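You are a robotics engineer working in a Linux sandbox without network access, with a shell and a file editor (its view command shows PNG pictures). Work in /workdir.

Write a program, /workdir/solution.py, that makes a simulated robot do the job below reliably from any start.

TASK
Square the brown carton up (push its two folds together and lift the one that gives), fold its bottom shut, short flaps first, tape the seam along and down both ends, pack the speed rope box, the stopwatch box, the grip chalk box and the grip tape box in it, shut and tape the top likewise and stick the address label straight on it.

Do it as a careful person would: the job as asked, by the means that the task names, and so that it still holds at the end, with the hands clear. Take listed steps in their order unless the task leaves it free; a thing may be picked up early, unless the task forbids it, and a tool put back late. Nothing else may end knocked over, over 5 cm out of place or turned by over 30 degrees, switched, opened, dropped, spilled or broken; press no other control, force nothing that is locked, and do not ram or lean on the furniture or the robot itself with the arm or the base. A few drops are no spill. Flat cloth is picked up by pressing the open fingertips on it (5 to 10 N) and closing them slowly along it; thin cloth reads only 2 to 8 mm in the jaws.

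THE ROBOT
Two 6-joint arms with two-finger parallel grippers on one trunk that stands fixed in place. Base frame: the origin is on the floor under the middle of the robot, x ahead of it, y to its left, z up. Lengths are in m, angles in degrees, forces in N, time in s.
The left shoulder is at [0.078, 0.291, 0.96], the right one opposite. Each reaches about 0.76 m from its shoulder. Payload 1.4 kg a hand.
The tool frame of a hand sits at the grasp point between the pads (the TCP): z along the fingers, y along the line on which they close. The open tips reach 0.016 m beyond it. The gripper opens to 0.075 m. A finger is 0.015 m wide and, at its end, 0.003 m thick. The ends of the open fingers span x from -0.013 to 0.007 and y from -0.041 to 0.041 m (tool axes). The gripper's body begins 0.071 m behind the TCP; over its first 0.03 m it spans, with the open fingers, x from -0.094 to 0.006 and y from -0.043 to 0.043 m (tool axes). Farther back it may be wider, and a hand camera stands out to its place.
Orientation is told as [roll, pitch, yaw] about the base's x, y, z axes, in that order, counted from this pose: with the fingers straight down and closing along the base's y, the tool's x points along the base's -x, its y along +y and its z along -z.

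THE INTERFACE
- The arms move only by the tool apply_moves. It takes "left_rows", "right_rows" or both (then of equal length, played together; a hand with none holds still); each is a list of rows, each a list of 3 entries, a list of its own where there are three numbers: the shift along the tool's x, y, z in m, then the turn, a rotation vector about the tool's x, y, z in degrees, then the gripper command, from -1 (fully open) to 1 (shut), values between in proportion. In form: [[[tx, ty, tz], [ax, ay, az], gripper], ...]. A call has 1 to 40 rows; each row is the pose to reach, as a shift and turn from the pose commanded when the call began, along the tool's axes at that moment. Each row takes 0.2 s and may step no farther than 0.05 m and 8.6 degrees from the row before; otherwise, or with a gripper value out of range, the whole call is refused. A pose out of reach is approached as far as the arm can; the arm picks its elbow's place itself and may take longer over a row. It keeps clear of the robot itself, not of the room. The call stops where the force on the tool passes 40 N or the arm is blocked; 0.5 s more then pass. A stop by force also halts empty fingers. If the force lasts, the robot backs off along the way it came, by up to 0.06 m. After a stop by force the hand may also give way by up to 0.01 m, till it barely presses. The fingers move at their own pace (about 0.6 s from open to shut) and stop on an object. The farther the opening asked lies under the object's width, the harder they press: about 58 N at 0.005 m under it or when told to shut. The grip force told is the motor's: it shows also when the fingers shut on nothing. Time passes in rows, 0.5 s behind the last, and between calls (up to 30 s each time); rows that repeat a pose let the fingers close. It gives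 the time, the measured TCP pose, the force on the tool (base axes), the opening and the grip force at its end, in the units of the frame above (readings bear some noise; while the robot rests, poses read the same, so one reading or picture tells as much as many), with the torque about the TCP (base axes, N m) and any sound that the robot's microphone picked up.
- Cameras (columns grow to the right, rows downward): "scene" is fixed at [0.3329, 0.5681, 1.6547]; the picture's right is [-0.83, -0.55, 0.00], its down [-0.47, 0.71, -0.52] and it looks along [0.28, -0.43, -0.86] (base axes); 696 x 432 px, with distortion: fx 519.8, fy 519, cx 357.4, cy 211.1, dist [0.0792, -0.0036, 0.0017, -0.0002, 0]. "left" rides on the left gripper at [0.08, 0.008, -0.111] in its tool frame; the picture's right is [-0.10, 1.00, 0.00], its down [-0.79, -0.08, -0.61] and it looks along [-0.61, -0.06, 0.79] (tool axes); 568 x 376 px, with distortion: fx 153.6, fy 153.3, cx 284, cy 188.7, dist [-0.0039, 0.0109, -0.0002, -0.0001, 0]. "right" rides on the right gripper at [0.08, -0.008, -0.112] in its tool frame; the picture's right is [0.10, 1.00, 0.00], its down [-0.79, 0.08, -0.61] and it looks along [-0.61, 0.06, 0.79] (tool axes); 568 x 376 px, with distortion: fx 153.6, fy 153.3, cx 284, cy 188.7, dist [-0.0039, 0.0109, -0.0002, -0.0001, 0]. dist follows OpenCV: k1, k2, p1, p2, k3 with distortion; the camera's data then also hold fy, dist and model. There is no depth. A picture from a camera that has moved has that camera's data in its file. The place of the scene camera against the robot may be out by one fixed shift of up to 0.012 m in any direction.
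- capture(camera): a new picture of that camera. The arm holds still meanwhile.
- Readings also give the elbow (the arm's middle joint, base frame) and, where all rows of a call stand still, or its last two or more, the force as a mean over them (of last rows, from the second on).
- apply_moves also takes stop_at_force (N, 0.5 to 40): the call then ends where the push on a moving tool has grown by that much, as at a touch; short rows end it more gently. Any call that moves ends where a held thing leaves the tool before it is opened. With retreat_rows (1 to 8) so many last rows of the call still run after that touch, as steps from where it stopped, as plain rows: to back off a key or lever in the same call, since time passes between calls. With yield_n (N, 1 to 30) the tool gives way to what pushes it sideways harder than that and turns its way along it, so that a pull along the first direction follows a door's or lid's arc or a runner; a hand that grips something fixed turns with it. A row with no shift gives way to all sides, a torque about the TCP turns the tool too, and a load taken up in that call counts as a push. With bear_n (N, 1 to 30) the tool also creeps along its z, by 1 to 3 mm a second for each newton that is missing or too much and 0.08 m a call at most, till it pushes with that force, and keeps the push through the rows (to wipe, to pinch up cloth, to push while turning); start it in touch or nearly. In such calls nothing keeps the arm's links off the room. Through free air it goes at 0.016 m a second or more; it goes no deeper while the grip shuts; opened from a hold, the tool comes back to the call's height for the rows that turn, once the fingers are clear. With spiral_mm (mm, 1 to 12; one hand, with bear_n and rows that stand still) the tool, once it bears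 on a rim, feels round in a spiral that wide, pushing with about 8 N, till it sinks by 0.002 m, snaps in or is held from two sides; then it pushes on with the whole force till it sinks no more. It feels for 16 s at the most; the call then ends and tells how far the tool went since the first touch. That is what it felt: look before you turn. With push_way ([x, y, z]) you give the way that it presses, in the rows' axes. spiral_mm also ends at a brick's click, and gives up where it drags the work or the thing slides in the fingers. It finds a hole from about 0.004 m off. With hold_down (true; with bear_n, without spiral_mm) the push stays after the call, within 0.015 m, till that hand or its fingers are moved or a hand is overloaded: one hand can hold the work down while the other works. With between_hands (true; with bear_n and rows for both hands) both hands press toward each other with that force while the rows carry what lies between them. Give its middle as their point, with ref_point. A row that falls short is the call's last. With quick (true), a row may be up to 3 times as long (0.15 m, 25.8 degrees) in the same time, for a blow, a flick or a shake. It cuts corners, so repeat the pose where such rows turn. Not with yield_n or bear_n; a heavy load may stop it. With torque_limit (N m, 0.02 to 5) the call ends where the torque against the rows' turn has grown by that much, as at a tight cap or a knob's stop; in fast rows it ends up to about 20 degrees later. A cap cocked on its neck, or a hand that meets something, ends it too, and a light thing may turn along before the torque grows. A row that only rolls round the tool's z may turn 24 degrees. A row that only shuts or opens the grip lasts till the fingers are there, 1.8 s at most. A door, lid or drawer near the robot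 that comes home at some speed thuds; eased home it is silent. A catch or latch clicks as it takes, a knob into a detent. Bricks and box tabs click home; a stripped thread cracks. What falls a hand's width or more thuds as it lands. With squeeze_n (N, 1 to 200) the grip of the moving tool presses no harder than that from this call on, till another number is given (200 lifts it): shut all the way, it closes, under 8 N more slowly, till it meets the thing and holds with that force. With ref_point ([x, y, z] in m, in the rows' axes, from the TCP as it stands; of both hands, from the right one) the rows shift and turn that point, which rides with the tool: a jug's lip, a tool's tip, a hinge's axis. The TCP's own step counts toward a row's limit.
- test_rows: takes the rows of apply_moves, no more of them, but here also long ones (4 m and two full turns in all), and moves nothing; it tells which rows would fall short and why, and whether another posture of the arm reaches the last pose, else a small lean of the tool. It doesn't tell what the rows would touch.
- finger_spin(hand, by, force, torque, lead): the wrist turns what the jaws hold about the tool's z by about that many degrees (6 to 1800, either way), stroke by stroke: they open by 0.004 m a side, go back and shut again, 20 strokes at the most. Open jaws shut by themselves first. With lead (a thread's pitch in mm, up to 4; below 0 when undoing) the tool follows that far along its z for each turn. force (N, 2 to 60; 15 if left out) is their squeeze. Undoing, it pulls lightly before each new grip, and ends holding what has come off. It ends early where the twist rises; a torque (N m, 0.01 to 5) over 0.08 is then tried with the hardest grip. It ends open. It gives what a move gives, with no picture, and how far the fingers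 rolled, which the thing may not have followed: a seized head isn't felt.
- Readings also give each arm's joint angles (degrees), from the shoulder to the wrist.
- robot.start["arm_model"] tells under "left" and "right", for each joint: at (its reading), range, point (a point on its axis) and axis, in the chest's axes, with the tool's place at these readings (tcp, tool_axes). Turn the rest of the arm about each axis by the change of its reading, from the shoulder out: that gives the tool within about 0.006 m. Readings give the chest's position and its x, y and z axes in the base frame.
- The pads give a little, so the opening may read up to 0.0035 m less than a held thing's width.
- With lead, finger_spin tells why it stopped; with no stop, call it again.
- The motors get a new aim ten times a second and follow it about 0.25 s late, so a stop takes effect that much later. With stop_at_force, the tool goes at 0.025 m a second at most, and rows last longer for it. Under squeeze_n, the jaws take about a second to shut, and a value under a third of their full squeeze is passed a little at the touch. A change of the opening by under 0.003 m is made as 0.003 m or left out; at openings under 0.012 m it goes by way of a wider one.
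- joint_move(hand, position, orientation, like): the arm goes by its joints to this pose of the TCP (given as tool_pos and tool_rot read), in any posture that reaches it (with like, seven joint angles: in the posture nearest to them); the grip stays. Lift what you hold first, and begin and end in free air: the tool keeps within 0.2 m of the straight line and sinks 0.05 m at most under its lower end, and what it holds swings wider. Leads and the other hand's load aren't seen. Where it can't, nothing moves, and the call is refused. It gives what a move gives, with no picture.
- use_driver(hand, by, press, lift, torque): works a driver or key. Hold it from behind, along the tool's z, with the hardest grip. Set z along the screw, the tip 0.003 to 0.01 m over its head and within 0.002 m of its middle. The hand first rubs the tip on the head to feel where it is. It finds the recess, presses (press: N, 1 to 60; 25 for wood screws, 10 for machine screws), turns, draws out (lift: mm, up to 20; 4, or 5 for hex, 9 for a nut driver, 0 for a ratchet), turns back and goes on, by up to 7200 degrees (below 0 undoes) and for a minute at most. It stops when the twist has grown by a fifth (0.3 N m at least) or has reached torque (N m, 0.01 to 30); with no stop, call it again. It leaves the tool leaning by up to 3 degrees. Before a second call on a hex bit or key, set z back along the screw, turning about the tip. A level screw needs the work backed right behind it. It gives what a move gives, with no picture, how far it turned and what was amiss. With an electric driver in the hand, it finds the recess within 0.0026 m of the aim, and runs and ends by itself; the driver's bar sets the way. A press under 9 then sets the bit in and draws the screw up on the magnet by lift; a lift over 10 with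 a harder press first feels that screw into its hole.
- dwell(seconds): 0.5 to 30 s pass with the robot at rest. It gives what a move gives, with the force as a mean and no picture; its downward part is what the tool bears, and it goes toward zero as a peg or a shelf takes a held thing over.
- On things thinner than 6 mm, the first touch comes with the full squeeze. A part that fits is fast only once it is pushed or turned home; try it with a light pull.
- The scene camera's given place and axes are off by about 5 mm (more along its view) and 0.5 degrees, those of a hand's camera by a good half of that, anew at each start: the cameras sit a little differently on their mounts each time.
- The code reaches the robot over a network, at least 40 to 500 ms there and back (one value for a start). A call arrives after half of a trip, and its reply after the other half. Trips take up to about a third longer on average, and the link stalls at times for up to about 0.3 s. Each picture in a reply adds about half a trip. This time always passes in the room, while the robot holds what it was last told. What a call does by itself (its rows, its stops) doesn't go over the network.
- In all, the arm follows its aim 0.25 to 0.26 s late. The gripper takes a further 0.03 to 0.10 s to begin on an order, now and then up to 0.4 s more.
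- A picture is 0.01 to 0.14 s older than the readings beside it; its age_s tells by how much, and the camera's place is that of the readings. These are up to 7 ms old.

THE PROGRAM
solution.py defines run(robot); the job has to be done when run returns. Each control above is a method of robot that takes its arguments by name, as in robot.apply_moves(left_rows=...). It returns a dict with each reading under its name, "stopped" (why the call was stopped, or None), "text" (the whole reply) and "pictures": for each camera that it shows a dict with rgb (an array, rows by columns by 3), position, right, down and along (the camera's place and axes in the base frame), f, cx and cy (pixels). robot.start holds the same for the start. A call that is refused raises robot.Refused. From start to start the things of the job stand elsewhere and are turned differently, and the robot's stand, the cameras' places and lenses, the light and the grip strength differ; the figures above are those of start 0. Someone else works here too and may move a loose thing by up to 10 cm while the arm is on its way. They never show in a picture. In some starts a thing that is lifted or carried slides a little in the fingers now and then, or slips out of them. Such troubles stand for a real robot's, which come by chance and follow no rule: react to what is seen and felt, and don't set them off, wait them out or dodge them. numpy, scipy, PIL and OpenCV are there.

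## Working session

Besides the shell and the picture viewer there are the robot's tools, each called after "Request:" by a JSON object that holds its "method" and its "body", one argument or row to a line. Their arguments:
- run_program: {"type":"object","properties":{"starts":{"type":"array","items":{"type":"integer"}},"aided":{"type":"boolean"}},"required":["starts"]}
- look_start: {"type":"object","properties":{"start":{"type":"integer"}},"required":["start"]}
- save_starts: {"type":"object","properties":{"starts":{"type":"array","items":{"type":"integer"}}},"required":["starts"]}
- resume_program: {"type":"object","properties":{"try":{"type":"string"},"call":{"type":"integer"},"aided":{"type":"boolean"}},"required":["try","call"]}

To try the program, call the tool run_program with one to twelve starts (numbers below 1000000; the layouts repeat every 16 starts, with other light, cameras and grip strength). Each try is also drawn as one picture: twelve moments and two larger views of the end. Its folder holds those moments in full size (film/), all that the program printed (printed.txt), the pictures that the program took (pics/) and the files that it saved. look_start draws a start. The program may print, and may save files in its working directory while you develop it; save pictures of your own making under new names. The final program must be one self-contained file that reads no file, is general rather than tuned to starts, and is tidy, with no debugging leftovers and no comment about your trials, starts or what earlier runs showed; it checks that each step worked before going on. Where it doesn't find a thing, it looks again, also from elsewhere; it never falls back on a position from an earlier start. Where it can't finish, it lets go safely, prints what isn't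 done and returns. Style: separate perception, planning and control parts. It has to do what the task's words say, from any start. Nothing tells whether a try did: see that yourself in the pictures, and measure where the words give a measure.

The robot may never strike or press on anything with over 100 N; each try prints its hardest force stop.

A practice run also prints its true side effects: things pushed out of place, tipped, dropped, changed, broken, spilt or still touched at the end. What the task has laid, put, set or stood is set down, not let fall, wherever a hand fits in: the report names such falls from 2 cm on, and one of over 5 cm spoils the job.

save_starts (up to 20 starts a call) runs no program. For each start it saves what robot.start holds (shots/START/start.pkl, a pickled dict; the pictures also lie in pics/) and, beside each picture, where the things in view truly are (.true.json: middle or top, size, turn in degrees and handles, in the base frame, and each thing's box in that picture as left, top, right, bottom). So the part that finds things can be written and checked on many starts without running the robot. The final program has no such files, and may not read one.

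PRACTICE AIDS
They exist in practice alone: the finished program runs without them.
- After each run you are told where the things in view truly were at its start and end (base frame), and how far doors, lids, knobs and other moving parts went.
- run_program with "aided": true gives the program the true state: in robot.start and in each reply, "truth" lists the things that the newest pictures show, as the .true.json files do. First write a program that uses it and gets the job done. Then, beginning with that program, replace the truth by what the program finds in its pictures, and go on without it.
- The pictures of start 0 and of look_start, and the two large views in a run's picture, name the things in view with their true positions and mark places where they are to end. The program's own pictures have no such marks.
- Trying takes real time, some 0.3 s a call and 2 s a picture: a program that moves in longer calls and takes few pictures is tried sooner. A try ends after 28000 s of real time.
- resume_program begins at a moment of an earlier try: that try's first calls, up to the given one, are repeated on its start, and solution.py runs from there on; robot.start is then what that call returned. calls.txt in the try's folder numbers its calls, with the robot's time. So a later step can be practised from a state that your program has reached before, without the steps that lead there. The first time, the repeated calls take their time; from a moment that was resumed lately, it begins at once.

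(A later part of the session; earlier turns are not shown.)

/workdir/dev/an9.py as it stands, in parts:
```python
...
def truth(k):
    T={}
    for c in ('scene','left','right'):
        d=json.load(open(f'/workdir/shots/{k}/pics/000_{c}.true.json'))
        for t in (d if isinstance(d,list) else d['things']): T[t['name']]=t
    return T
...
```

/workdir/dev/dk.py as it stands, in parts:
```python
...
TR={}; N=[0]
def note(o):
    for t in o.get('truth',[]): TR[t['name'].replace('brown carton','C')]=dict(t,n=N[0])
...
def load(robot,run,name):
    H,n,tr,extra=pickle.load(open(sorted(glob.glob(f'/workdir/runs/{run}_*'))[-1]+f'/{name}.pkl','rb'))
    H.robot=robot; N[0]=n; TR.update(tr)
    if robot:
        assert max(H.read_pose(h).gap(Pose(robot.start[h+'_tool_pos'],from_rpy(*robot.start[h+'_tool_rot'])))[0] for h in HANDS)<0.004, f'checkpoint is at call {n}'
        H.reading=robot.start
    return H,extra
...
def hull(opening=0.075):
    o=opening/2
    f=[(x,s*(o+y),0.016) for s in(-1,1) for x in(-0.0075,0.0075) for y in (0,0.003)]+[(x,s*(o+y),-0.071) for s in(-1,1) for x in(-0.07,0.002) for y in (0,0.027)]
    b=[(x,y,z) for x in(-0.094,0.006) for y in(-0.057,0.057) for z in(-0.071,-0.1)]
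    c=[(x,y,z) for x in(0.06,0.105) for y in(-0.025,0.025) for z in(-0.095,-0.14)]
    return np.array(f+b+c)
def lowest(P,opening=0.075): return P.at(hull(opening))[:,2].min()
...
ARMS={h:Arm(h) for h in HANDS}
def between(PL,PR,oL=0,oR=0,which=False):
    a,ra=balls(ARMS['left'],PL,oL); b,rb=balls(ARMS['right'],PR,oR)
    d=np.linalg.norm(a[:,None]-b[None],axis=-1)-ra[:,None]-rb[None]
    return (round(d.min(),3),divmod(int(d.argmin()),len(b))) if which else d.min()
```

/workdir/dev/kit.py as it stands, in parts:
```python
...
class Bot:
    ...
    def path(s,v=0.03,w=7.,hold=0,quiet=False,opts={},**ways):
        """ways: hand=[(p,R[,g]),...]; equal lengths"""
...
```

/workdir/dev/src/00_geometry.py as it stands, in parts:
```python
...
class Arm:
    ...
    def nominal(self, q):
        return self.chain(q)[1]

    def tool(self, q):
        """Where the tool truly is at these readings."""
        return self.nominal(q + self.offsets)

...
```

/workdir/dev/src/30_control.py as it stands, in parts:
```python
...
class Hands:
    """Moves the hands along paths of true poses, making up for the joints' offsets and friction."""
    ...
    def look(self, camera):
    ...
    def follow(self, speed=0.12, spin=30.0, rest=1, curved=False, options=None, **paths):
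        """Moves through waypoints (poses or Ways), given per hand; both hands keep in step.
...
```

View /workdir/v/a.png

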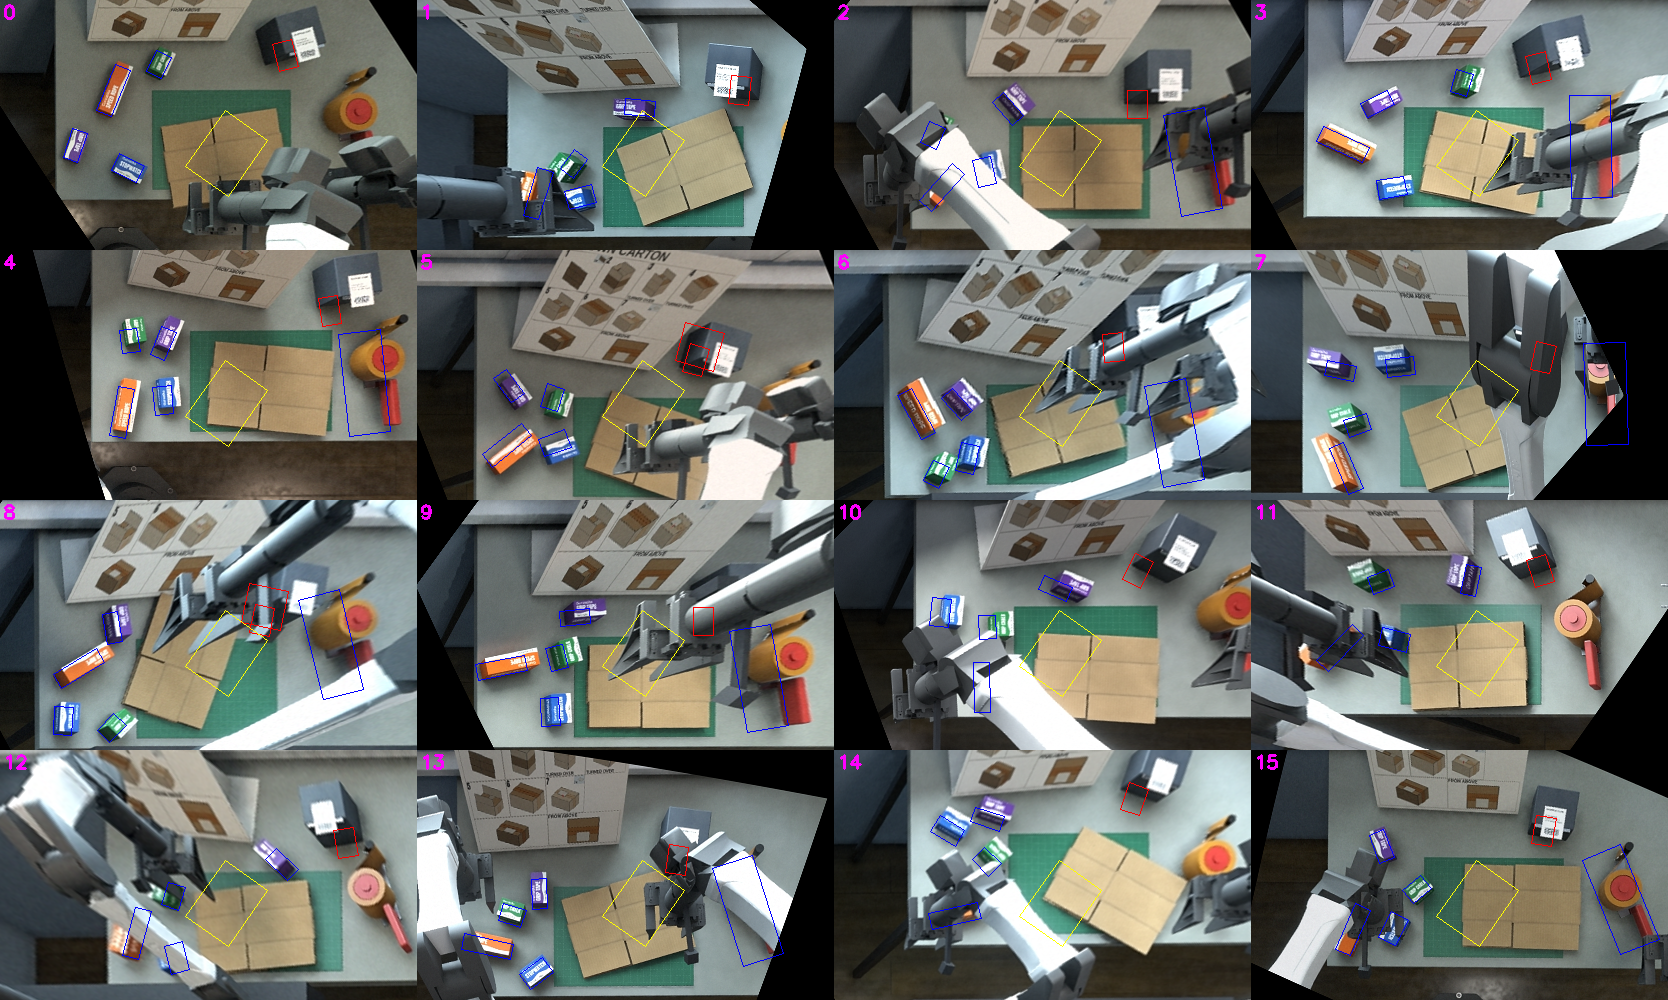

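```bash
cd /workdir; cat > dev/b1.py <<'E'
import sys; sys.path.insert(0,'/workdir/dev')
from an9 import *
arm=ARMS['right']; s=pickle.load(open('shots/9/start.pkl','rb'))
H=Hands(types.SimpleNamespace(start=s)); m=H.arms['right'].mount
for q in SURVEY:
    P=arm.nominal(vec(*q)); C=P@m; g=C.p+C.R[:,2]*(0.72-C.p[2])/C.R[2,2]
    print(q,'tip',P.at(TIP).round(2),'cam',C.p.round(2),'sees',g[:2].round(2),'low',round(lowest(P),2),'xmax',P.at(hull())[:,0].max().round(2),'gap',round(between(ARMS['left'].nominal(vec(*q)),P,.075,.075),2))
for k in range(16):
    s=pickle.load(open(f'shots/{k}/start.pkl','rb')); T=truth(k)
    print(k,np.round(s['left_tool_pos'],2),np.round(s['right_tool_pos'],2),np.round(s['chest position'],3),np.round(s['pictures']['scene']['position'],2),[(n,t['centre'],t['size'],t['yaw']) for n,t in T.items() if 'size' in t and not any(w in n for w in('brown','box','gun','address'))])
E
python3 dev/b1.py
```

```text
(5, 10, 85, 80, 90, 0) tip [ 0.35 -0.27  1.  ] cam [ 0.26 -0.29  1.12] sees [ 0.63 -0.23] low 1.0 xmax 0.44 gap 0.41
(-20, 35, 75, 60, 55, 10) tip [ 0.49 -0.34  0.93] cam [ 0.37 -0.37  1.02] sees [ 0.81 -0.29] low 0.9 xmax 0.56 gap 0.44
(-15, 15, 115, 25, 110, -35) tip [ 0.41 -0.48  0.87] cam [ 0.3  -0.46  0.97] sees [ 0.63 -0.5 ] low 0.85 xmax 0.48 gap 0.44
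(0, -10, 130, 55, 65, -45) tip [ 0.27 -0.25  0.9 ] cam [ 0.21 -0.36  0.98] sees [0.44 0.05] low 0.88 xmax 0.37 gap 0.4
(15, 45, 55, 80, 80, -85) tip [ 0.5  -0.19  0.9 ] cam [ 0.53 -0.29  1.01] sees [0.44 0.02] low 0.9 xmax 0.57 gap 0.22
(28, 20, 100, 75, 100, -10) tip [ 0.3  -0.22  0.91] cam [ 0.26 -0.24  1.05] sees [ 0.37 -0.17] low 0.9 xmax 0.42 gap 0.19
(20, 35, 90, 35, 85, 45) tip [ 0.48 -0.1   0.84] cam [ 0.37 -0.1   0.94] sees [ 0.65 -0.11] low 0.82 xmax 0.56 gap 0.11
(5, 45, 65, 75, 120, 80) tip [ 0.49 -0.32  0.87] cam [ 0.46 -0.19  0.94] sees [ 0.58 -0.67] low 0.86 xmax 0.58 gap 0.3
(-25, 10, 115, 65, 125, -10) tip [ 0.21 -0.49  0.92] cam [ 0.19 -0.42  1.05] sees [ 0.29 -0.61] low 0.9 xmax 0.35 gap 0.45
(-5, 55, 40, 85, 85, -15) tip [ 0.5  -0.33  0.89] cam [ 0.42 -0.37  1.02] sees [ 0.65 -0.28] low 0.89 xmax 0.6 gap 0.43
(15, -15, 120, 75, 90, 10) tip [ 0.21 -0.25  0.95] cam [ 0.13 -0.27  1.08] sees [ 0.41 -0.21] low 0.95 xmax 0.31 gap 0.36
0 [0.29 0.16 1.  ] [ 0.32 -0.1   0.93] [-0.    0.    0.96] [0.33 0.57 1.65] []
1 [0.28 0.43 0.98] [ 0.28 -0.18  1.01] [0.   0.   0.96] [ 0.28 -0.73  1.47] []
2 [0.25 0.48 0.98] [ 0.36 -0.15  0.93] [0.   0.   0.96] [0.11 0.56 1.62] []
3 [0.31 0.13 0.99] [ 0.3  -0.14  1.01] [-0.   -0.    0.96] [0.09 0.93 1.71] []
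4 [0.27 0.45 0.97] [ 0.31 -0.54  0.93] [-0.   -0.    0.96] [0.37 0.52 1.71] [('game ball', [0.455, -0.815, 0.733], [0.02, 0.02, 0.02], 90.0), ('bearing clip', [0.455, -0.879, 0.729], [0.019, 0.026, 0.018], -90.0), ('rod grip', [0.545, -0.842, 0.73], [0.02, 0.02, 0.056], -32.0)]
5 [0.28 0.18 1.01] [ 0.32 -0.1   0.93] [-0.    0.    0.96] [0.17 0.81 1.83] [('label feeder', [0.658, -0.248, 0.757], [0.12, 0.118, 0.075], -106.0)]
6 [0.32 0.24 0.97] [ 0.32 -0.07  0.93] [ 0.   -0.    0.96] [-0.17  1.31  1.81] []
7 [0.31 0.25 1.01] [ 0.36 -0.47  0.93] [-0.    0.    0.96] [-0.1  -0.47  1.56] [('game ball', [0.305, -0.715, 0.733], [0.02, 0.02, 0.02], 90.0), ('rod grip', [0.395, -0.742, 0.73], [0.02, 0.02, 0.056], -32.0)]
8 [0.34 0.35 0.96] [ 0.39 -0.42  0.93] [ 0.   -0.    0.96] [-0.07  1.01  1.52] [('game ball', [0.305, -0.665, 0.733], [0.02, 0.02, 0.02], 90.0), ('rod grip', [0.395, -0.692, 0.73], [0.02, 0.02, 0.056], -32.0), ('label feeder', [0.629, -0.195, 0.757], [0.12, 0.118, 0.075], -101.0), ('bearing clip', [0.305, -0.729, 0.729], [0.019, 0.026, 0.018], -90.0), ('striker rod', [0.49, -0.742, 0.763], [0.063, 0.013, 0.272], 90.0)]
9 [0.33 0.23 0.96] [ 0.28 -0.43  0.99] [ 0.   -0.    0.96] [0.15 0.72 1.37] [('game ball', [0.305, -0.715, 0.733], [0.02, 0.02, 0.02], 90.0)]
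10 [0.27 0.46 0.96] [ 0.34 -0.2   0.96] [-0.    0.    0.96] [0.18 0.66 1.6 ] []
11 [0.31 0.54 0.93] [ 0.31 -0.11  0.96] [ 0.   -0.    0.96] [-0.   -0.91  1.6 ] []
12 [0.29 0.42 0.98] [ 0.34 -0.21  0.93] [-0.    0.    0.96] [-0.7  -1.5   2.16] []
13 [0.38 0.37 0.93] [ 0.32 -0.07  0.93] [0.   0.   0.96] [0.1  0.18 1.73] []
14 [0.27 0.45 0.99] [ 0.29 -0.17  1.02] [-0.    0.    0.96] [-0.13  0.96  2.17] []
15 [0.36 0.16 0.93] [ 0.26 -0.47  0.99] [-0.    0.    0.96] [ 0.23 -0.05  1.77] [('game ball', [0.405, -0.765, 0.733], [0.02, 0.02, 0.02], 90.0)]
```

```bash
cd /workdir; df -h . | tail -1; du -sh runs; cat > solution.py <<'E'
import sys; sys.path.insert(0,'/workdir/dev')
from dk import *
def run(robot):
    H=Hands(robot); note(robot.start); raw=[]
    for posture in SURVEY:
        H.follow(speed=0.2, spin=40, rest=4, curved=True, **{h:[H.arms[h].tool(vec(*posture))] for h in HANDS})
        raw+=[H.look(h) for h in HANDS]
    H.follow(speed=0.2, spin=40, rest=4, curved=True, **{h:[H.arms[h].tool(vec(-15,10,85,65,90,0))] for h in HANDS})
    raw+=[H.look(h) for h in ('left','right','scene')]
    pickle.dump((raw,H.arms,TR),open('survey.pkl','wb'))
E
python3 dev/mock.py
```

```text
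/dev/vda        252G  2.3G   79G   3% /
812M	runs
mock ok, calls 37 clock 39.0
```

Request:
{"method": "run_program", "body": {
  "starts": [0,1,2,3,4,5,6,7],
  "aided": true
}}

```text
start 0: the program ran to its end; ended at 43 s after 37 calls; force stops 0; side effects: none; picture: runs/078_start0/film.png
truly, at the start (base frame, m): brown carton middle [0.466, 0.002, 0.724], turned -81.0 degrees; speed rope box middle [0.679, 0.26, 0.738], turned -22.0 degrees; brown carton inside top [0.424, -0.004, 0.8], turned -81.0 degrees; stopwatch box middle [0.445, 0.216, 0.734], turned -116.0 degrees; grip chalk box middle [0.757, 0.123, 0.738], turned -25.0 degrees; grip tape box middle [0.513, 0.374, 0.737], turned 161.0 degrees; address label middle [0.783, -0.256, 0.795], turned -75.0 degrees; brown carton back bottom flap middle [0.403, -0.159, 0.733], turned to 0.0 degrees (shut 90.0, open 0.0); brown carton front bottom flap middle [0.381, -0.011, 0.724], turned to 0.0 degrees (shut 90.0, open 0.0); brown carton left bottom flap middle [0.381, 0.014, 0.73], turned to 0.0 degrees (shut 90.0, open 0.0); brown carton back wall middle [0.488, -0.146, 0.733], turned to 178.0 degrees (shut 90.0, open 0.0); brown carton left wall middle [0.462, 0.027, 0.73], turned to 2.0 degrees (shut 90.0, open 0.0); brown carton back top flap middle [0.574, -0.133, 0.733], turned to 0.0 degrees (shut 90.0, open 0.0); brown carton front top flap middle [0.551, 0.015, 0.724], turned to 0.0 degrees (shut 90.0, open 0.0); brown carton left top flap middle [0.544, 0.039, 0.73], turned to 0.0 degrees (shut 90.0, open 0.0)
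truly, at the end (base frame, m): brown carton middle [0.466, 0.002, 0.724], turned -81.0 degrees; speed rope box middle [0.679, 0.26, 0.738], turned -22.0 degrees; brown carton inside top [0.424, -0.004, 0.8], turned -81.0 degrees; stopwatch box middle [0.445, 0.216, 0.734], turned -116.0 degrees; grip chalk box middle [0.757, 0.123, 0.738], turned -25.0 degrees; grip tape box middle [0.513, 0.374, 0.737], turned 161.0 degrees; address label middle [0.783, -0.256, 0.795], turned -75.0 degrees; red tape gun middle [0.569, -0.444, 0.749], turned 11.0 degrees; brown carton right bottom flap middle [0.411, -0.183, 0.726], turned to -0.0 degrees (shut 90.0, open 0.0); brown carton back bottom flap middle [0.403, -0.159, 0.733], turned to 0.0 degrees (shut 90.0, open 0.0); brown carton right wall middle [0.492, -0.171, 0.726], turned to 2.0 degrees (shut 90.0, open 0.0); brown carton back wall middle [0.488, -0.146, 0.733], turned to 178.0 degrees (shut 90.0, open 0.0); brown carton back top flap middle [0.574, -0.133, 0.733], turned to 0.0 degrees (shut 90.0, open 0.0); game ball middle [0.455, -0.715, 0.733], turned 90.0 degrees
truly, parts that move: brown carton back bottom flap turns from 90 (shut) to 0 (open) degrees: 0 at the start, 0 to 0 on the way, 0 at the end; brown carton front bottom flap turns from 90 (shut) to 0 (open) degrees: 0 at the start, 0 to 0 on the way, 0 at the end; brown carton left bottom flap turns from 90 (shut) to 0 (open) degrees: 0 at the start, 0 to 0 on the way, 0 at the end; brown carton back wall turns from 90 (shut) to 0 (open) degrees: 178 at the start, 178 to 178 on the way, 178 at the end; brown carton left wall turns from 90 (shut) to 0 (open) degrees: 2 at the start, 2 to 2 on the way, 2 at the end; brown carton back top flap turns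 from 90 (shut) to 0 (open) degrees: 0 at the start, 0 to 0 on the way, 0 at the end; brown carton front top flap turns from 90 (shut) to 0 (open) degrees: 0 at the start, 0 to 0 on the way, 0 at the end; brown carton left top flap turns from 90 (shut) to 0 (open) degrees: 0 at the start, 0 to 0 on the way, 0 at the end

start 1: the program ran to its end; ended at 44 s after 37 calls; force stops 0; side effects: none; picture: runs/078_start1/film.png
truly, at the start (base frame, m): brown carton middle [0.435, -0.14, 0.724], turned -70.0 degrees; speed rope box middle [0.369, 0.236, 0.738], turned 163.0 degrees; brown carton inside top [0.395, -0.154, 0.8], turned -70.0 degrees; stopwatch box middle [0.359, 0.11, 0.734], turned 106.0 degrees; grip chalk box middle [0.458, 0.129, 0.738], turned -37.0 degrees; grip tape box middle [0.627, -0.068, 0.737], turned -94.0 degrees; address label middle [0.678, -0.369, 0.795], turned -96.0 degrees; brown carton left bottom flap middle [0.349, -0.144, 0.73], turned to 0.0 degrees (shut 90.0, open 0.0); brown carton front bottom flap middle [0.353, -0.169, 0.724], turned to 0.0 degrees (shut 90.0, open 0.0); brown carton left wall middle [0.426, -0.116, 0.73], turned to 2.0 degrees (shut 90.0, open 0.0); brown carton back bottom flap middle [0.404, -0.31, 0.733], turned to 0.0 degrees (shut 90.0, open 0.0); brown carton right bottom flap middle [0.416, -0.332, 0.726], turned to -0.0 degrees (shut 90.0, open 0.0); brown carton back wall middle [0.485, -0.281, 0.733], turned to 178.0 degrees (shut 90.0, open 0.0); brown carton left top flap middle [0.504, -0.088, 0.73], turned to 0.0 degrees (shut 90.0, open 0.0); brown carton right wall middle [0.493, -0.305, 0.726], turned to 2.0 degrees (shut 90.0, open 0.0); brown carton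 front top flap middle [0.516, -0.111, 0.724], turned to 0.0 degrees (shut 90.0, open 0.0)
truly, at the end (base frame, m): brown carton middle [0.435, -0.14, 0.724], turned -70.0 degrees; speed rope box middle [0.369, 0.236, 0.738], turned 163.0 degrees; brown carton inside top [0.395, -0.154, 0.8], turned -70.0 degrees; stopwatch box middle [0.359, 0.11, 0.734], turned 106.0 degrees; grip chalk box middle [0.458, 0.129, 0.738], turned -37.0 degrees; grip tape box middle [0.627, -0.068, 0.737], turned -94.0 degrees; address label middle [0.678, -0.369, 0.795], turned -96.0 degrees; brown carton back bottom flap middle [0.404, -0.31, 0.733], turned to 0.0 degrees (shut 90.0, open 0.0); brown carton right bottom flap middle [0.416, -0.332, 0.726], turned to -0.0 degrees (shut 90.0, open 0.0); brown carton back wall middle [0.485, -0.281, 0.733], turned to 178.0 degrees (shut 90.0, open 0.0); brown carton right wall middle [0.493, -0.305, 0.726], turned to 2.0 degrees (shut 90.0, open 0.0); red tape gun middle [0.503, -0.569, 0.749], turned -6.0 degrees; brown carton right top flap middle [0.571, -0.277, 0.726], turned to -0.0 degrees (shut 90.0, open 0.0); brown carton back top flap middle [0.566, -0.252, 0.733], turned to 0.0 degrees (shut 90.0, open 0.0); brown carton front bottom flap middle [0.353, -0.169, 0.724], turned to 0.0 degrees (shut 90.0, open 0.0); brown carton left bottom flap middle [0.349, -0.144, 0.73], turned to 0.0 degrees (shut 90.0, open 0.0)
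truly, parts that move: brown carton left bottom flap turns from 90 (shut) to 0 (open) degrees: 0 at the start, 0 to 0 on the way, 0 at the end; brown carton front bottom flap turns from 90 (shut) to 0 (open) degrees: 0 at the start, 0 to 0 on the way, 0 at the end; brown carton left wall turns from 90 (shut) to 0 (open) degrees: 2 at the start, 2 to 2 on the way, 2 at the end; brown carton back bottom flap turns from 90 (shut) to 0 (open) degrees: 0 at the start, 0 to 0 on the way, 0 at the end; brown carton right bottom flap turns from 90 (shut) to 0 (open) degrees: -0 at the start, -0 to -0 on the way, -0 at the end; brown carton back wall turns from 90 (shut) to 0 (open) degrees: 178 at the start, 178 to 178 on the way, 178 at the end; brown carton left top flap turns from 90 (shut) to 0 (open) degrees: 0 at the start, 0 to 0 on the way, 0 at the end; brown carton right wall turns from 90 (shut) to 0 (open) degrees: 2 at the start, 2 to 2 on the way, 2 at the end

start 2: the program ran to its end; ended at 40 s after 37 calls; force stops 0; side effects: none; picture: runs/078_start2/film.png
truly, at the start (base frame, m): brown carton middle [0.435, -0.045, 0.724], turned -90.0 degrees; speed rope box middle [0.387, 0.276, 0.738], turned 138.0 degrees; brown carton inside top [0.393, -0.045, 0.8], turned -90.0 degrees; stopwatch box middle [0.434, 0.149, 0.734], turned 12.0 degrees; grip chalk box middle [0.543, 0.303, 0.738], turned 156.0 degrees; grip tape box middle [0.623, 0.078, 0.738], turned -139.0 degrees; address label middle [0.636, -0.31, 0.795], turned -90.0 degrees; brown carton back bottom flap middle [0.349, -0.195, 0.733], turned to 0.0 degrees (shut 90.0, open 0.0); brown carton back wall middle [0.435, -0.195, 0.733], turned to 178.0 degrees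 (shut 90.0, open 0.0); brown carton front bottom flap middle [0.349, -0.045, 0.724], turned to 0.0 degrees (shut 90.0, open 0.0); brown carton left bottom flap middle [0.353, -0.02, 0.73], turned to 0.0 degrees (shut 90.0, open 0.0); brown carton left wall middle [0.435, -0.02, 0.73], turned to 2.0 degrees (shut 90.0, open 0.0); brown carton back top flap middle [0.521, -0.195, 0.733], turned to 0.0 degrees (shut 90.0, open 0.0); brown carton front top flap middle [0.521, -0.045, 0.724], turned to 0.0 degrees (shut 90.0, open 0.0); brown carton left top flap middle [0.517, -0.02, 0.73], turned to 0.0 degrees (shut 90.0, open 0.0); red tape gun middle [0.464, -0.476, 0.749], turned 10.0 degrees
truly, at the end (base frame, m): brown carton middle [0.435, -0.045, 0.724], turned -90.0 degrees; speed rope box middle [0.387, 0.276, 0.738], turned 138.0 degrees; stopwatch box middle [0.434, 0.149, 0.734], turned 12.0 degrees; grip chalk box middle [0.543, 0.303, 0.738], turned 156.0 degrees; grip tape box middle [0.623, 0.078, 0.738], turned -139.0 degrees; address label middle [0.636, -0.31, 0.795], turned -90.0 degrees; red tape gun middle [0.464, -0.476, 0.749], turned 10.0 degrees; brown carton right wall middle [0.435, -0.22, 0.726], turned to 2.0 degrees (shut 90.0, open 0.0); brown carton right bottom flap middle [0.353, -0.22, 0.726], turned to -0.0 degrees (shut 90.0, open 0.0); brown carton back wall middle [0.435, -0.195, 0.733], turned to 178.0 degrees (shut 90.0, open 0.0); brown carton back bottom flap middle [0.349, -0.195, 0.733], turned to 0.0 degrees (shut 90.0, open 0.0); brown carton back top flap middle [0.521, -0.195, 0.733], turned to 0.0 degrees (shut 90.0, open 0.0); label feeder middle [0.676, -0.31, 0.757], turned -90.0 degrees
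truly, parts that move: brown carton back bottom flap turns from 90 (shut) to 0 (open) degrees: 0 at the start, 0 to 0 on the way, 0 at the end; brown carton back wall turns from 90 (shut) to 0 (open) degrees: 178 at the start, 178 to 178 on the way, 178 at the end; brown carton front bottom flap turns from 90 (shut) to 0 (open) degrees: 0 at the start, 0 to 0 on the way, 0 at the end; brown carton left bottom flap turns from 90 (shut) to 0 (open) degrees: 0 at the start, 0 to 0 on the way, 0 at the end; brown carton left wall turns from 90 (shut) to 0 (open) degrees: 2 at the start, 2 to 2 on the way, 2 at the end; brown carton back top flap turns from 90 (shut) to 0 (open) degrees: 0 at the start, 0 to 0 on the way, 0 at the end; brown carton front top flap turns from 90 (shut) to 0 (open) degrees: 0 at the start, 0 to 0 on the way, 0 at the end; brown carton left top flap turns from 90 (shut) to 0 (open) degrees: 0 at the start, 0 to 0 on the way, 0 at the end

start 3: the program ran to its end; ended at 53 s after 37 calls; force stops 0; side effects: none; picture: runs/078_start3/film.png
truly, at the start (base frame, m): brown carton middle [0.482, -0.024, 0.724], turned -102.0 degrees; speed rope box middle [0.516, 0.324, 0.738], turned 65.0 degrees; brown carton inside top [0.441, -0.016, 0.8], turned -102.0 degrees; stopwatch box middle [0.387, 0.178, 0.735], turned 100.0 degrees; grip chalk box middle [0.701, -0.032, 0.738], turned -16.0 degrees; grip tape box middle [0.638, 0.22, 0.737], turned 117.0 degrees; address label middle [0.746, -0.263, 0.795], turned -77.0 degrees; brown carton back bottom flap middle [0.367, -0.153, 0.733], turned to 0.0 degrees (shut 90.0, open 0.0); brown carton left bottom flap middle [0.406, 0.017, 0.73], turned to 0.0 degrees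 (shut 90.0, open 0.0); brown carton back wall middle [0.451, -0.171, 0.733], turned to 178.0 degrees (shut 90.0, open 0.0); brown carton front bottom flap middle [0.397, -0.007, 0.724], turned to 0.0 degrees (shut 90.0, open 0.0); brown carton left wall middle [0.487, 0.0, 0.73], turned to 2.0 degrees (shut 90.0, open 0.0); brown carton back top flap middle [0.536, -0.189, 0.733], turned to 0.0 degrees (shut 90.0, open 0.0); brown carton left top flap middle [0.568, -0.016, 0.73], turned to 0.0 degrees (shut 90.0, open 0.0); brown carton front top flap middle [0.567, -0.042, 0.724], turned to 0.0 degrees (shut 90.0, open 0.0); red tape gun middle [0.51, -0.42, 0.749], turned 1.0 degrees
truly, at the end (base frame, m): brown carton middle [0.482, -0.024, 0.724], turned -102.0 degrees; speed rope box middle [0.516, 0.324, 0.738], turned 65.0 degrees; brown carton inside top [0.441, -0.016, 0.8], turned -102.0 degrees; stopwatch box middle [0.387, 0.178, 0.735], turned 100.0 degrees; grip chalk box middle [0.701, -0.032, 0.738], turned -16.0 degrees; grip tape box middle [0.638, 0.22, 0.737], turned 117.0 degrees; address label middle [0.746, -0.263, 0.795], turned -77.0 degrees; red tape gun middle [0.51, -0.42, 0.749], turned 1.0 degrees; brown carton right wall middle [0.446, -0.196, 0.726], turned to 2.0 degrees (shut 90.0, open 0.0); brown carton right bottom flap middle [0.366, -0.179, 0.726], turned to -0.0 degrees (shut 90.0, open 0.0); brown carton right top flap middle [0.527, -0.212, 0.726], turned to -0.0 degrees (shut 90.0, open 0.0); brown carton back wall middle [0.451, -0.171, 0.733], turned to 178.0 degrees (shut 90.0, open 0.0); brown carton back bottom flap middle [0.367, -0.153, 0.733], turned to 0.0 degrees (shut 90.0, open 0.0); brown carton back top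 flap middle [0.536, -0.189, 0.733], turned to 0.0 degrees (shut 90.0, open 0.0); game ball middle [0.405, -0.715, 0.733], turned 90.0 degrees
truly, parts that move: brown carton back bottom flap turns from 90 (shut) to 0 (open) degrees: 0 at the start, 0 to 0 on the way, 0 at the end; brown carton left bottom flap turns from 90 (shut) to 0 (open) degrees: 0 at the start, 0 to 0 on the way, 0 at the end; brown carton back wall turns from 90 (shut) to 0 (open) degrees: 178 at the start, 178 to 178 on the way, 178 at the end; brown carton front bottom flap turns from 90 (shut) to 0 (open) degrees: 0 at the start, 0 to 0 on the way, 0 at the end; brown carton left wall turns from 90 (shut) to 0 (open) degrees: 2 at the start, 2 to 2 on the way, 2 at the end; brown carton back top flap turns from 90 (shut) to 0 (open) degrees: 0 at the start, 0 to 0 on the way, 0 at the end; brown carton left top flap turns from 90 (shut) to 0 (open) degrees: 0 at the start, 0 to 0 on the way, 0 at the end; brown carton front top flap turns from 90 (shut) to 0 (open) degrees: 0 at the start, 0 to 0 on the way, 0 at the end

start 4: the program ran to its end; ended at 40 s after 37 calls; force stops 0; side effects: none; picture: runs/078_start4/film.png
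truly, at the start (base frame, m): brown carton middle [0.519, -0.117, 0.724], turned -96.0 degrees; speed rope box middle [0.462, 0.234, 0.738], turned -10.0 degrees; brown carton inside top [0.477, -0.112, 0.8], turned -96.0 degrees; stopwatch box middle [0.499, 0.11, 0.734], turned 5.0 degrees; grip chalk box middle [0.677, 0.211, 0.738], turned -171.0 degrees; grip tape box middle [0.669, 0.11, 0.737], turned -22.0 degrees; address label middle [0.768, -0.39, 0.795], turned -82.0 degrees; red tape gun middle [0.551, -0.494, 0.749], turned 6.0 degrees; brown carton right bottom flap middle [0.42, -0.283, 0.726], turned to -0.0 degrees (shut 90.0, open 0.0); game ball middle [0.455, -0.815, 0.733], turned 90.0 degrees; brown carton back bottom flap middle [0.418, -0.257, 0.733], turned to 0.0 degrees (shut 90.0, open 0.0); brown carton back wall middle [0.504, -0.266, 0.733], turned to 178.0 degrees (shut 90.0, open 0.0); bearing clip middle [0.455, -0.879, 0.729], turned -90.0 degrees; rod grip middle [0.545, -0.842, 0.73], turned -32.0 degrees; brown carton back top flap middle [0.59, -0.275, 0.733], turned to 0.0 degrees (shut 90.0, open 0.0)
truly, at the end (base frame, m): brown carton middle [0.519, -0.117, 0.724], turned -96.0 degrees; speed rope box middle [0.462, 0.234, 0.738], turned -10.0 degrees; brown carton inside top [0.477, -0.112, 0.8], turned -96.0 degrees; stopwatch box middle [0.499, 0.11, 0.734], turned 5.0 degrees; grip chalk box middle [0.677, 0.211, 0.738], turned -171.0 degrees; grip tape box middle [0.669, 0.11, 0.737], turned -22.0 degrees; address label middle [0.768, -0.39, 0.795], turned -82.0 degrees; brown carton back bottom flap middle [0.418, -0.257, 0.733], turned to 0.0 degrees (shut 90.0, open 0.0); red tape gun middle [0.551, -0.494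, 0.749], turned 6.0 degrees; brown carton back wall middle [0.504, -0.266, 0.733], turned to 178.0 degrees (shut 90.0, open 0.0); brown carton back top flap middle [0.59, -0.275, 0.733], turned to 0.0 degrees (shut 90.0, open 0.0); brown carton front bottom flap middle [0.433, -0.108, 0.724], turned to 0.0 degrees (shut 90.0, open 0.0); brown carton left bottom flap middle [0.44, -0.083, 0.73], turned to 0.0 degrees (shut 90.0, open 0.0); brown carton left wall middle [0.522, -0.092, 0.73], turned to 2.0 degrees (shut 90.0, open 0.0)
truly, parts that move: brown carton right bottom flap turns from 90 (shut) to 0 (open) degrees: -0 at the start, -0 to -0 on the way, -0 at the end; brown carton back bottom flap turns from 90 (shut) to 0 (open) degrees: 0 at the start, 0 to 0 on the way, 0 at the end; brown carton back wall turns from 90 (shut) to 0 (open) degrees: 178 at the start, 178 to 178 on the way, 178 at the end; brown carton back top flap turns from 90 (shut) to 0 (open) degrees: 0 at the start, 0 to 0 on the way, 0 at the end; brown carton front bottom flap turns from 90 (shut) to 0 (open) degrees: 0 at the start, 0 to 0 on the way, 0 at the end; brown carton left bottom flap turns from 90 (shut) to 0 (open) degrees: 0 at the start, 0 to 0 on the way, 0 at the end; brown carton left wall turns from 90 (shut) to 0 (open) degrees: 2 at the start, 2 to 2 on the way, 2 at the end; brown carton front top flap turns from 90 (shut) to 0 (open) degrees: 0 at the start, 0 to 0 on the way, 0 at the end

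start 5: the program ran to its end; ended at 40 s after 37 calls; force stops 0; side effects: none; picture: runs/078_start5/film.png
truly, at the start (base frame, m): brown carton middle [0.406, -0.024, 0.724], turned -109.0 degrees; speed rope box middle [0.364, 0.33, 0.738], turned 129.0 degrees; brown carton inside top [0.367, -0.01, 0.8], turned -109.0 degrees; stopwatch box middle [0.37, 0.187, 0.735], turned 110.0 degrees; grip chalk box middle [0.507, 0.194, 0.738], turned -17.0 degrees; grip tape box middle [0.543, 0.324, 0.737], turned 36.0 degrees; address label middle [0.619, -0.237, 0.795], turned -106.0 degrees; brown carton back bottom flap middle [0.275, -0.137, 0.733], turned to 0.0 degrees (shut 90.0, open 0.0); brown carton back wall middle [0.357, -0.165, 0.733], turned to 178.0 degrees (shut 90.0, open 0.0); brown carton front bottom flap middle [0.325, 0.005, 0.724], turned to 0.0 degrees (shut 90.0, open 0.0); brown carton left bottom flap middle [0.337, 0.027, 0.73], turned to 0.0 degrees (shut 90.0, open 0.0); brown carton left wall middle [0.415, 0.0, 0.73], turned to 2.0 degrees (shut 90.0, open 0.0); brown carton back top flap middle [0.438, -0.194, 0.733], turned to 0.0 degrees (shut 90.0, open 0.0); brown carton front top flap middle [0.488, -0.052, 0.724], turned to 0.0 degrees (shut 90.0, open 0.0); brown carton left top flap middle [0.493, -0.027, 0.73], turned to 0.0 degrees (shut 90.0, open 0.0); label feeder middle [0.658, -0.248, 0.757], turned -106.0 degrees
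truly, at the end (base frame, m): brown carton middle [0.406, -0.024, 0.724], turned -109.0 degrees; speed rope box middle [0.364, 0.33, 0.738], turned 129.0 degrees; stopwatch box middle [0.37, 0.187, 0.735], turned 110.0 degrees; grip chalk box middle [0.507, 0.194, 0.738], turned -17.0 degrees; grip tape box middle [0.543, 0.324, 0.737], turned 36.0 degrees; address label middle [0.619, -0.237, 0.795], turned -106.0 degrees; red tape gun middle [0.484, -0.461, 0.749], turned -6.0 degrees; brown carton right top flap middle [0.426, -0.216, 0.726], turned to -0.0 degrees (shut 90.0, open 0.0); brown carton back top flap middle [0.438, -0.194, 0.733], turned to 0.0 degrees (shut 90.0, open 0.0); brown carton back wall middle [0.357, -0.165, 0.733], turned to 178.0 degrees (shut 90.0, open 0.0); label feeder middle [0.658, -0.248, 0.757], turned -106.0 degrees; brown carton back bottom flap middle [0.275, -0.137, 0.733], turned to 0.0 degrees (shut 90.0, open 0.0); game ball middle [0.305, -0.715, 0.733], turned 90.0 degrees; rod grip middle [0.395, -0.742, 0.73], turned -32.0 degrees
truly, parts that move: brown carton back bottom flap turns from 90 (shut) to 0 (open) degrees: 0 at the start, 0 to 0 on the way, 0 at the end; brown carton back wall turns from 90 (shut) to 0 (open) degrees: 178 at the start, 178 to 178 on the way, 178 at the end; brown carton front bottom flap turns from 90 (shut) to 0 (open) degrees: 0 at the start, 0 to 0 on the way, 0 at the end; brown carton left bottom flap turns from 90 (shut) to 0 (open) degrees: 0 at the start, 0 to 0 on the way, 0 at the end; brown carton left wall turns from 90 (shut) to 0 (open) degrees: 2 at the start, 2 to 2 on the way, 2 at the end; brown carton back top flap turns from 90 (shut) to 0 (open) degrees: 0 at the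 start, 0 to 0 on the way, 0 at the end; brown carton front top flap turns from 90 (shut) to 0 (open) degrees: 0 at the start, 0 to 0 on the way, 0 at the end; brown carton left top flap turns from 90 (shut) to 0 (open) degrees: 0 at the start, 0 to 0 on the way, 0 at the end

start 6: the program ran to its end; ended at 43 s after 37 calls; force stops 0; side effects: none; picture: runs/078_start6/film.png
truly, at the start (base frame, m): brown carton middle [0.398, 0.011, 0.724], turned -75.0 degrees; speed rope box middle [0.458, 0.352, 0.738], turned 28.0 degrees; brown carton inside top [0.357, 0.001, 0.8], turned -75.0 degrees; stopwatch box middle [0.324, 0.199, 0.734], turned -13.0 degrees; grip chalk box middle [0.277, 0.293, 0.738], turned 153.0 degrees; grip tape box middle [0.486, 0.231, 0.737], turned 42.0 degrees; address label middle [0.658, -0.239, 0.795], turned -85.0 degrees; brown carton front bottom flap middle [0.314, -0.01, 0.724], turned to 0.0 degrees (shut 90.0, open 0.0); brown carton left bottom flap middle [0.312, 0.015, 0.73], turned to 0.0 degrees (shut 90.0, open 0.0); brown carton back bottom flap middle [0.352, -0.155, 0.733], turned to 0.0 degrees (shut 90.0, open 0.0); brown carton left wall middle [0.392, 0.036, 0.73], turned to 2.0 degrees (shut 90.0, open 0.0); brown carton back wall middle [0.436, -0.134, 0.733], turned to 178.0 degrees (shut 90.0, open 0.0); brown carton left top flap middle [0.471, 0.057, 0.73], turned to 0.0 degrees (shut 90.0, open 0.0); brown carton front top flap middle [0.481, 0.033, 0.724], turned to 0.0 degrees (shut 90.0, open 0.0); brown carton back top flap middle [0.519, -0.112, 0.733], turned to 0.0 degrees (shut 90.0, open 0.0); red tape gun middle [0.401, -0.421, 0.749], turned 11.0 degrees
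truly, at the end (base frame, m): brown carton middle [0.398, 0.011, 0.724], turned -75.0 degrees; speed rope box middle [0.458, 0.352, 0.738], turned 28.0 degrees; brown carton inside top [0.357, 0.001, 0.8], turned -75.0 degrees; stopwatch box middle [0.324, 0.199, 0.734], turned -13.0 degrees; grip chalk box middle [0.277, 0.293, 0.738], turned 153.0 degrees; grip tape box middle [0.486, 0.231, 0.737], turned 42.0 degrees; address label middle [0.658, -0.239, 0.795], turned -85.0 degrees; red tape gun middle [0.401, -0.421, 0.749], turned 11.0 degrees; brown carton right bottom flap middle [0.363, -0.179, 0.726], turned to -0.0 degrees (shut 90.0, open 0.0); brown carton back bottom flap middle [0.352, -0.155, 0.733], turned to 0.0 degrees (shut 90.0, open 0.0); brown carton right wall middle [0.442, -0.158, 0.726], turned to 2.0 degrees (shut 90.0, open 0.0); brown carton back wall middle [0.436, -0.134, 0.733], turned to 178.0 degrees (shut 90.0, open 0.0); brown carton back top flap middle [0.519, -0.112, 0.733], turned to 0.0 degrees (shut 90.0, open 0.0); label feeder middle [0.699, -0.236, 0.757], turned -85.0 degrees; game ball middle [0.305, -0.715, 0.733], turned 90.0 degrees; rod grip middle [0.395, -0.742, 0.73], turned -32.0 degrees
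truly, parts that move: brown carton front bottom flap turns from 90 (shut) to 0 (open) degrees: 0 at the start, 0 to 0 on the way, 0 at the end; brown carton left bottom flap turns from 90 (shut) to 0 (open) degrees: 0 at the start, 0 to 0 on the way, 0 at the end; brown carton back bottom flap turns from 90 (shut) to 0 (open) degrees: 0 at the start, 0 to 0 on the way, 0 at the end; brown carton left wall turns from 90 (shut) to 0 (open) degrees: 2 at the start, 2 to 2 on the way, 2 at the end; brown carton back wall turns from 90 (shut) to 0 (open) degrees: 178 at the start, 178 to 178 on the way, 178 at the end; brown carton left top flap turns from 90 (shut) to 0 (open) degrees: 0 at the start, 0 to 0 on the way, 0 at the end; brown carton front top flap turns from 90 (shut) to 0 (open) degrees: 0 at the start, 0 to 0 on the way, 0 at the end; brown carton back top flap turns from 90 (shut) to 0 (open) degrees: 0 at the start, 0 to 0 on the way, 0 at the end

start 7: the program ran to its end; ended at 42 s after 37 calls; force stops 0; side effects: none; picture: runs/078_start7/film.png
truly, at the start (base frame, m): brown carton middle [0.366, 0.0, 0.724], turned -72.0 degrees; speed rope box middle [0.295, 0.314, 0.738], turned -157.0 degrees; brown carton inside top [0.326, -0.013, 0.8], turned -72.0 degrees; stopwatch box middle [0.599, 0.151, 0.734], turned 96.0 degrees; grip chalk box middle [0.424, 0.28, 0.738], turned -72.0 degrees; grip tape box middle [0.588, 0.331, 0.737], turned -101.0 degrees; address label middle [0.627, -0.277, 0.795], turned -103.0 degrees; red tape gun middle [0.518, -0.465, 0.749], turned 2.0 degrees; game ball middle [0.305, -0.715, 0.733], turned 90.0 degrees; rod grip middle [0.395, -0.742, 0.73], turned -32.0 degrees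; brown carton right bottom flap middle [0.342, -0.192, 0.726], turned to -0.0 degrees (shut 90.0, open 0.0); brown carton left wall middle [0.358, 0.024, 0.73], turned to 2.0 degrees (shut 90.0, open 0.0); brown carton back bottom flap middle [0.331, -0.17, 0.733], turned to 0.0 degrees (shut 90.0, open 0.0); brown carton left top flap middle [0.436, 0.049, 0.73], turned to 0.0 degrees (shut 90.0, open 0.0); brown carton right wall middle [0.421, -0.167, 0.726], turned to 2.0 degrees (shut 90.0, open 0.0); brown carton left bottom flap middle [0.28, -0.002, 0.73], turned to 0.0 degrees (shut 90.0, open 0.0)
truly, at the end (base frame, m): speed rope box middle [0.295, 0.314, 0.738], turned -157.0 degrees; brown carton inside top [0.326, -0.013, 0.8], turned -72.0 degrees; stopwatch box middle [0.599, 0.151, 0.734], turned 96.0 degrees; grip chalk box middle [0.424, 0.28, 0.738], turned -72.0 degrees; grip tape box middle [0.588, 0.331, 0.737], turned -101.0 degrees; address label middle [0.627, -0.277, 0.795], turned -103.0 degrees; red tape gun middle [0.518, -0.465, 0.749], turned 2.0 degrees; brown carton right bottom flap middle [0.342, -0.192, 0.726], turned to -0.0 degrees (shut 90.0, open 0.0); brown carton right wall middle [0.421, -0.167, 0.726], turned to 2.0 degrees (shut 90.0, open 0.0); brown carton back bottom flap middle [0.331, -0.17, 0.733], turned to 0.0 degrees (shut 90.0, open 0.0); brown carton back wall middle [0.413, -0.143, 0.733], turned to 178.0 degrees (shut 90.0, open 0.0); label feeder middle [0.666, -0.286, 0.757], turned -103.0 degrees; brown carton back top flap middle [0.495, -0.116, 0.733], turned to 0.0 degrees (shut 90.0, open 0.0); game ball middle [0.305, -0.715, 0.733], turned 90.0 degrees; rod grip middle [0.395, -0.742, 0.73],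 turned -32.0 degrees
truly, parts that move: brown carton right bottom flap turns from 90 (shut) to 0 (open) degrees: -0 at the start, -0 to -0 on the way, -0 at the end; brown carton left wall turns from 90 (shut) to 0 (open) degrees: 2 at the start, 2 to 2 on the way, 2 at the end; brown carton back bottom flap turns from 90 (shut) to 0 (open) degrees: 0 at the start, 0 to 0 on the way, 0 at the end; brown carton left top flap turns from 90 (shut) to 0 (open) degrees: 0 at the start, 0 to 0 on the way, 0 at the end; brown carton right wall turns from 90 (shut) to 0 (open) degrees: 2 at the start, 2 to 2 on the way, 2 at the end; brown carton left bottom flap turns from 90 (shut) to 0 (open) degrees: 0 at the start, 0 to 0 on the way, 0 at the end; brown carton back wall turns from 90 (shut) to 0 (open) degrees: 178 at the start, 178 to 178 on the way, 178 at the end; brown carton back top flap turns from 90 (shut) to 0 (open) degrees: 0 at the start, 0 to 0 on the way, 0 at the end
```

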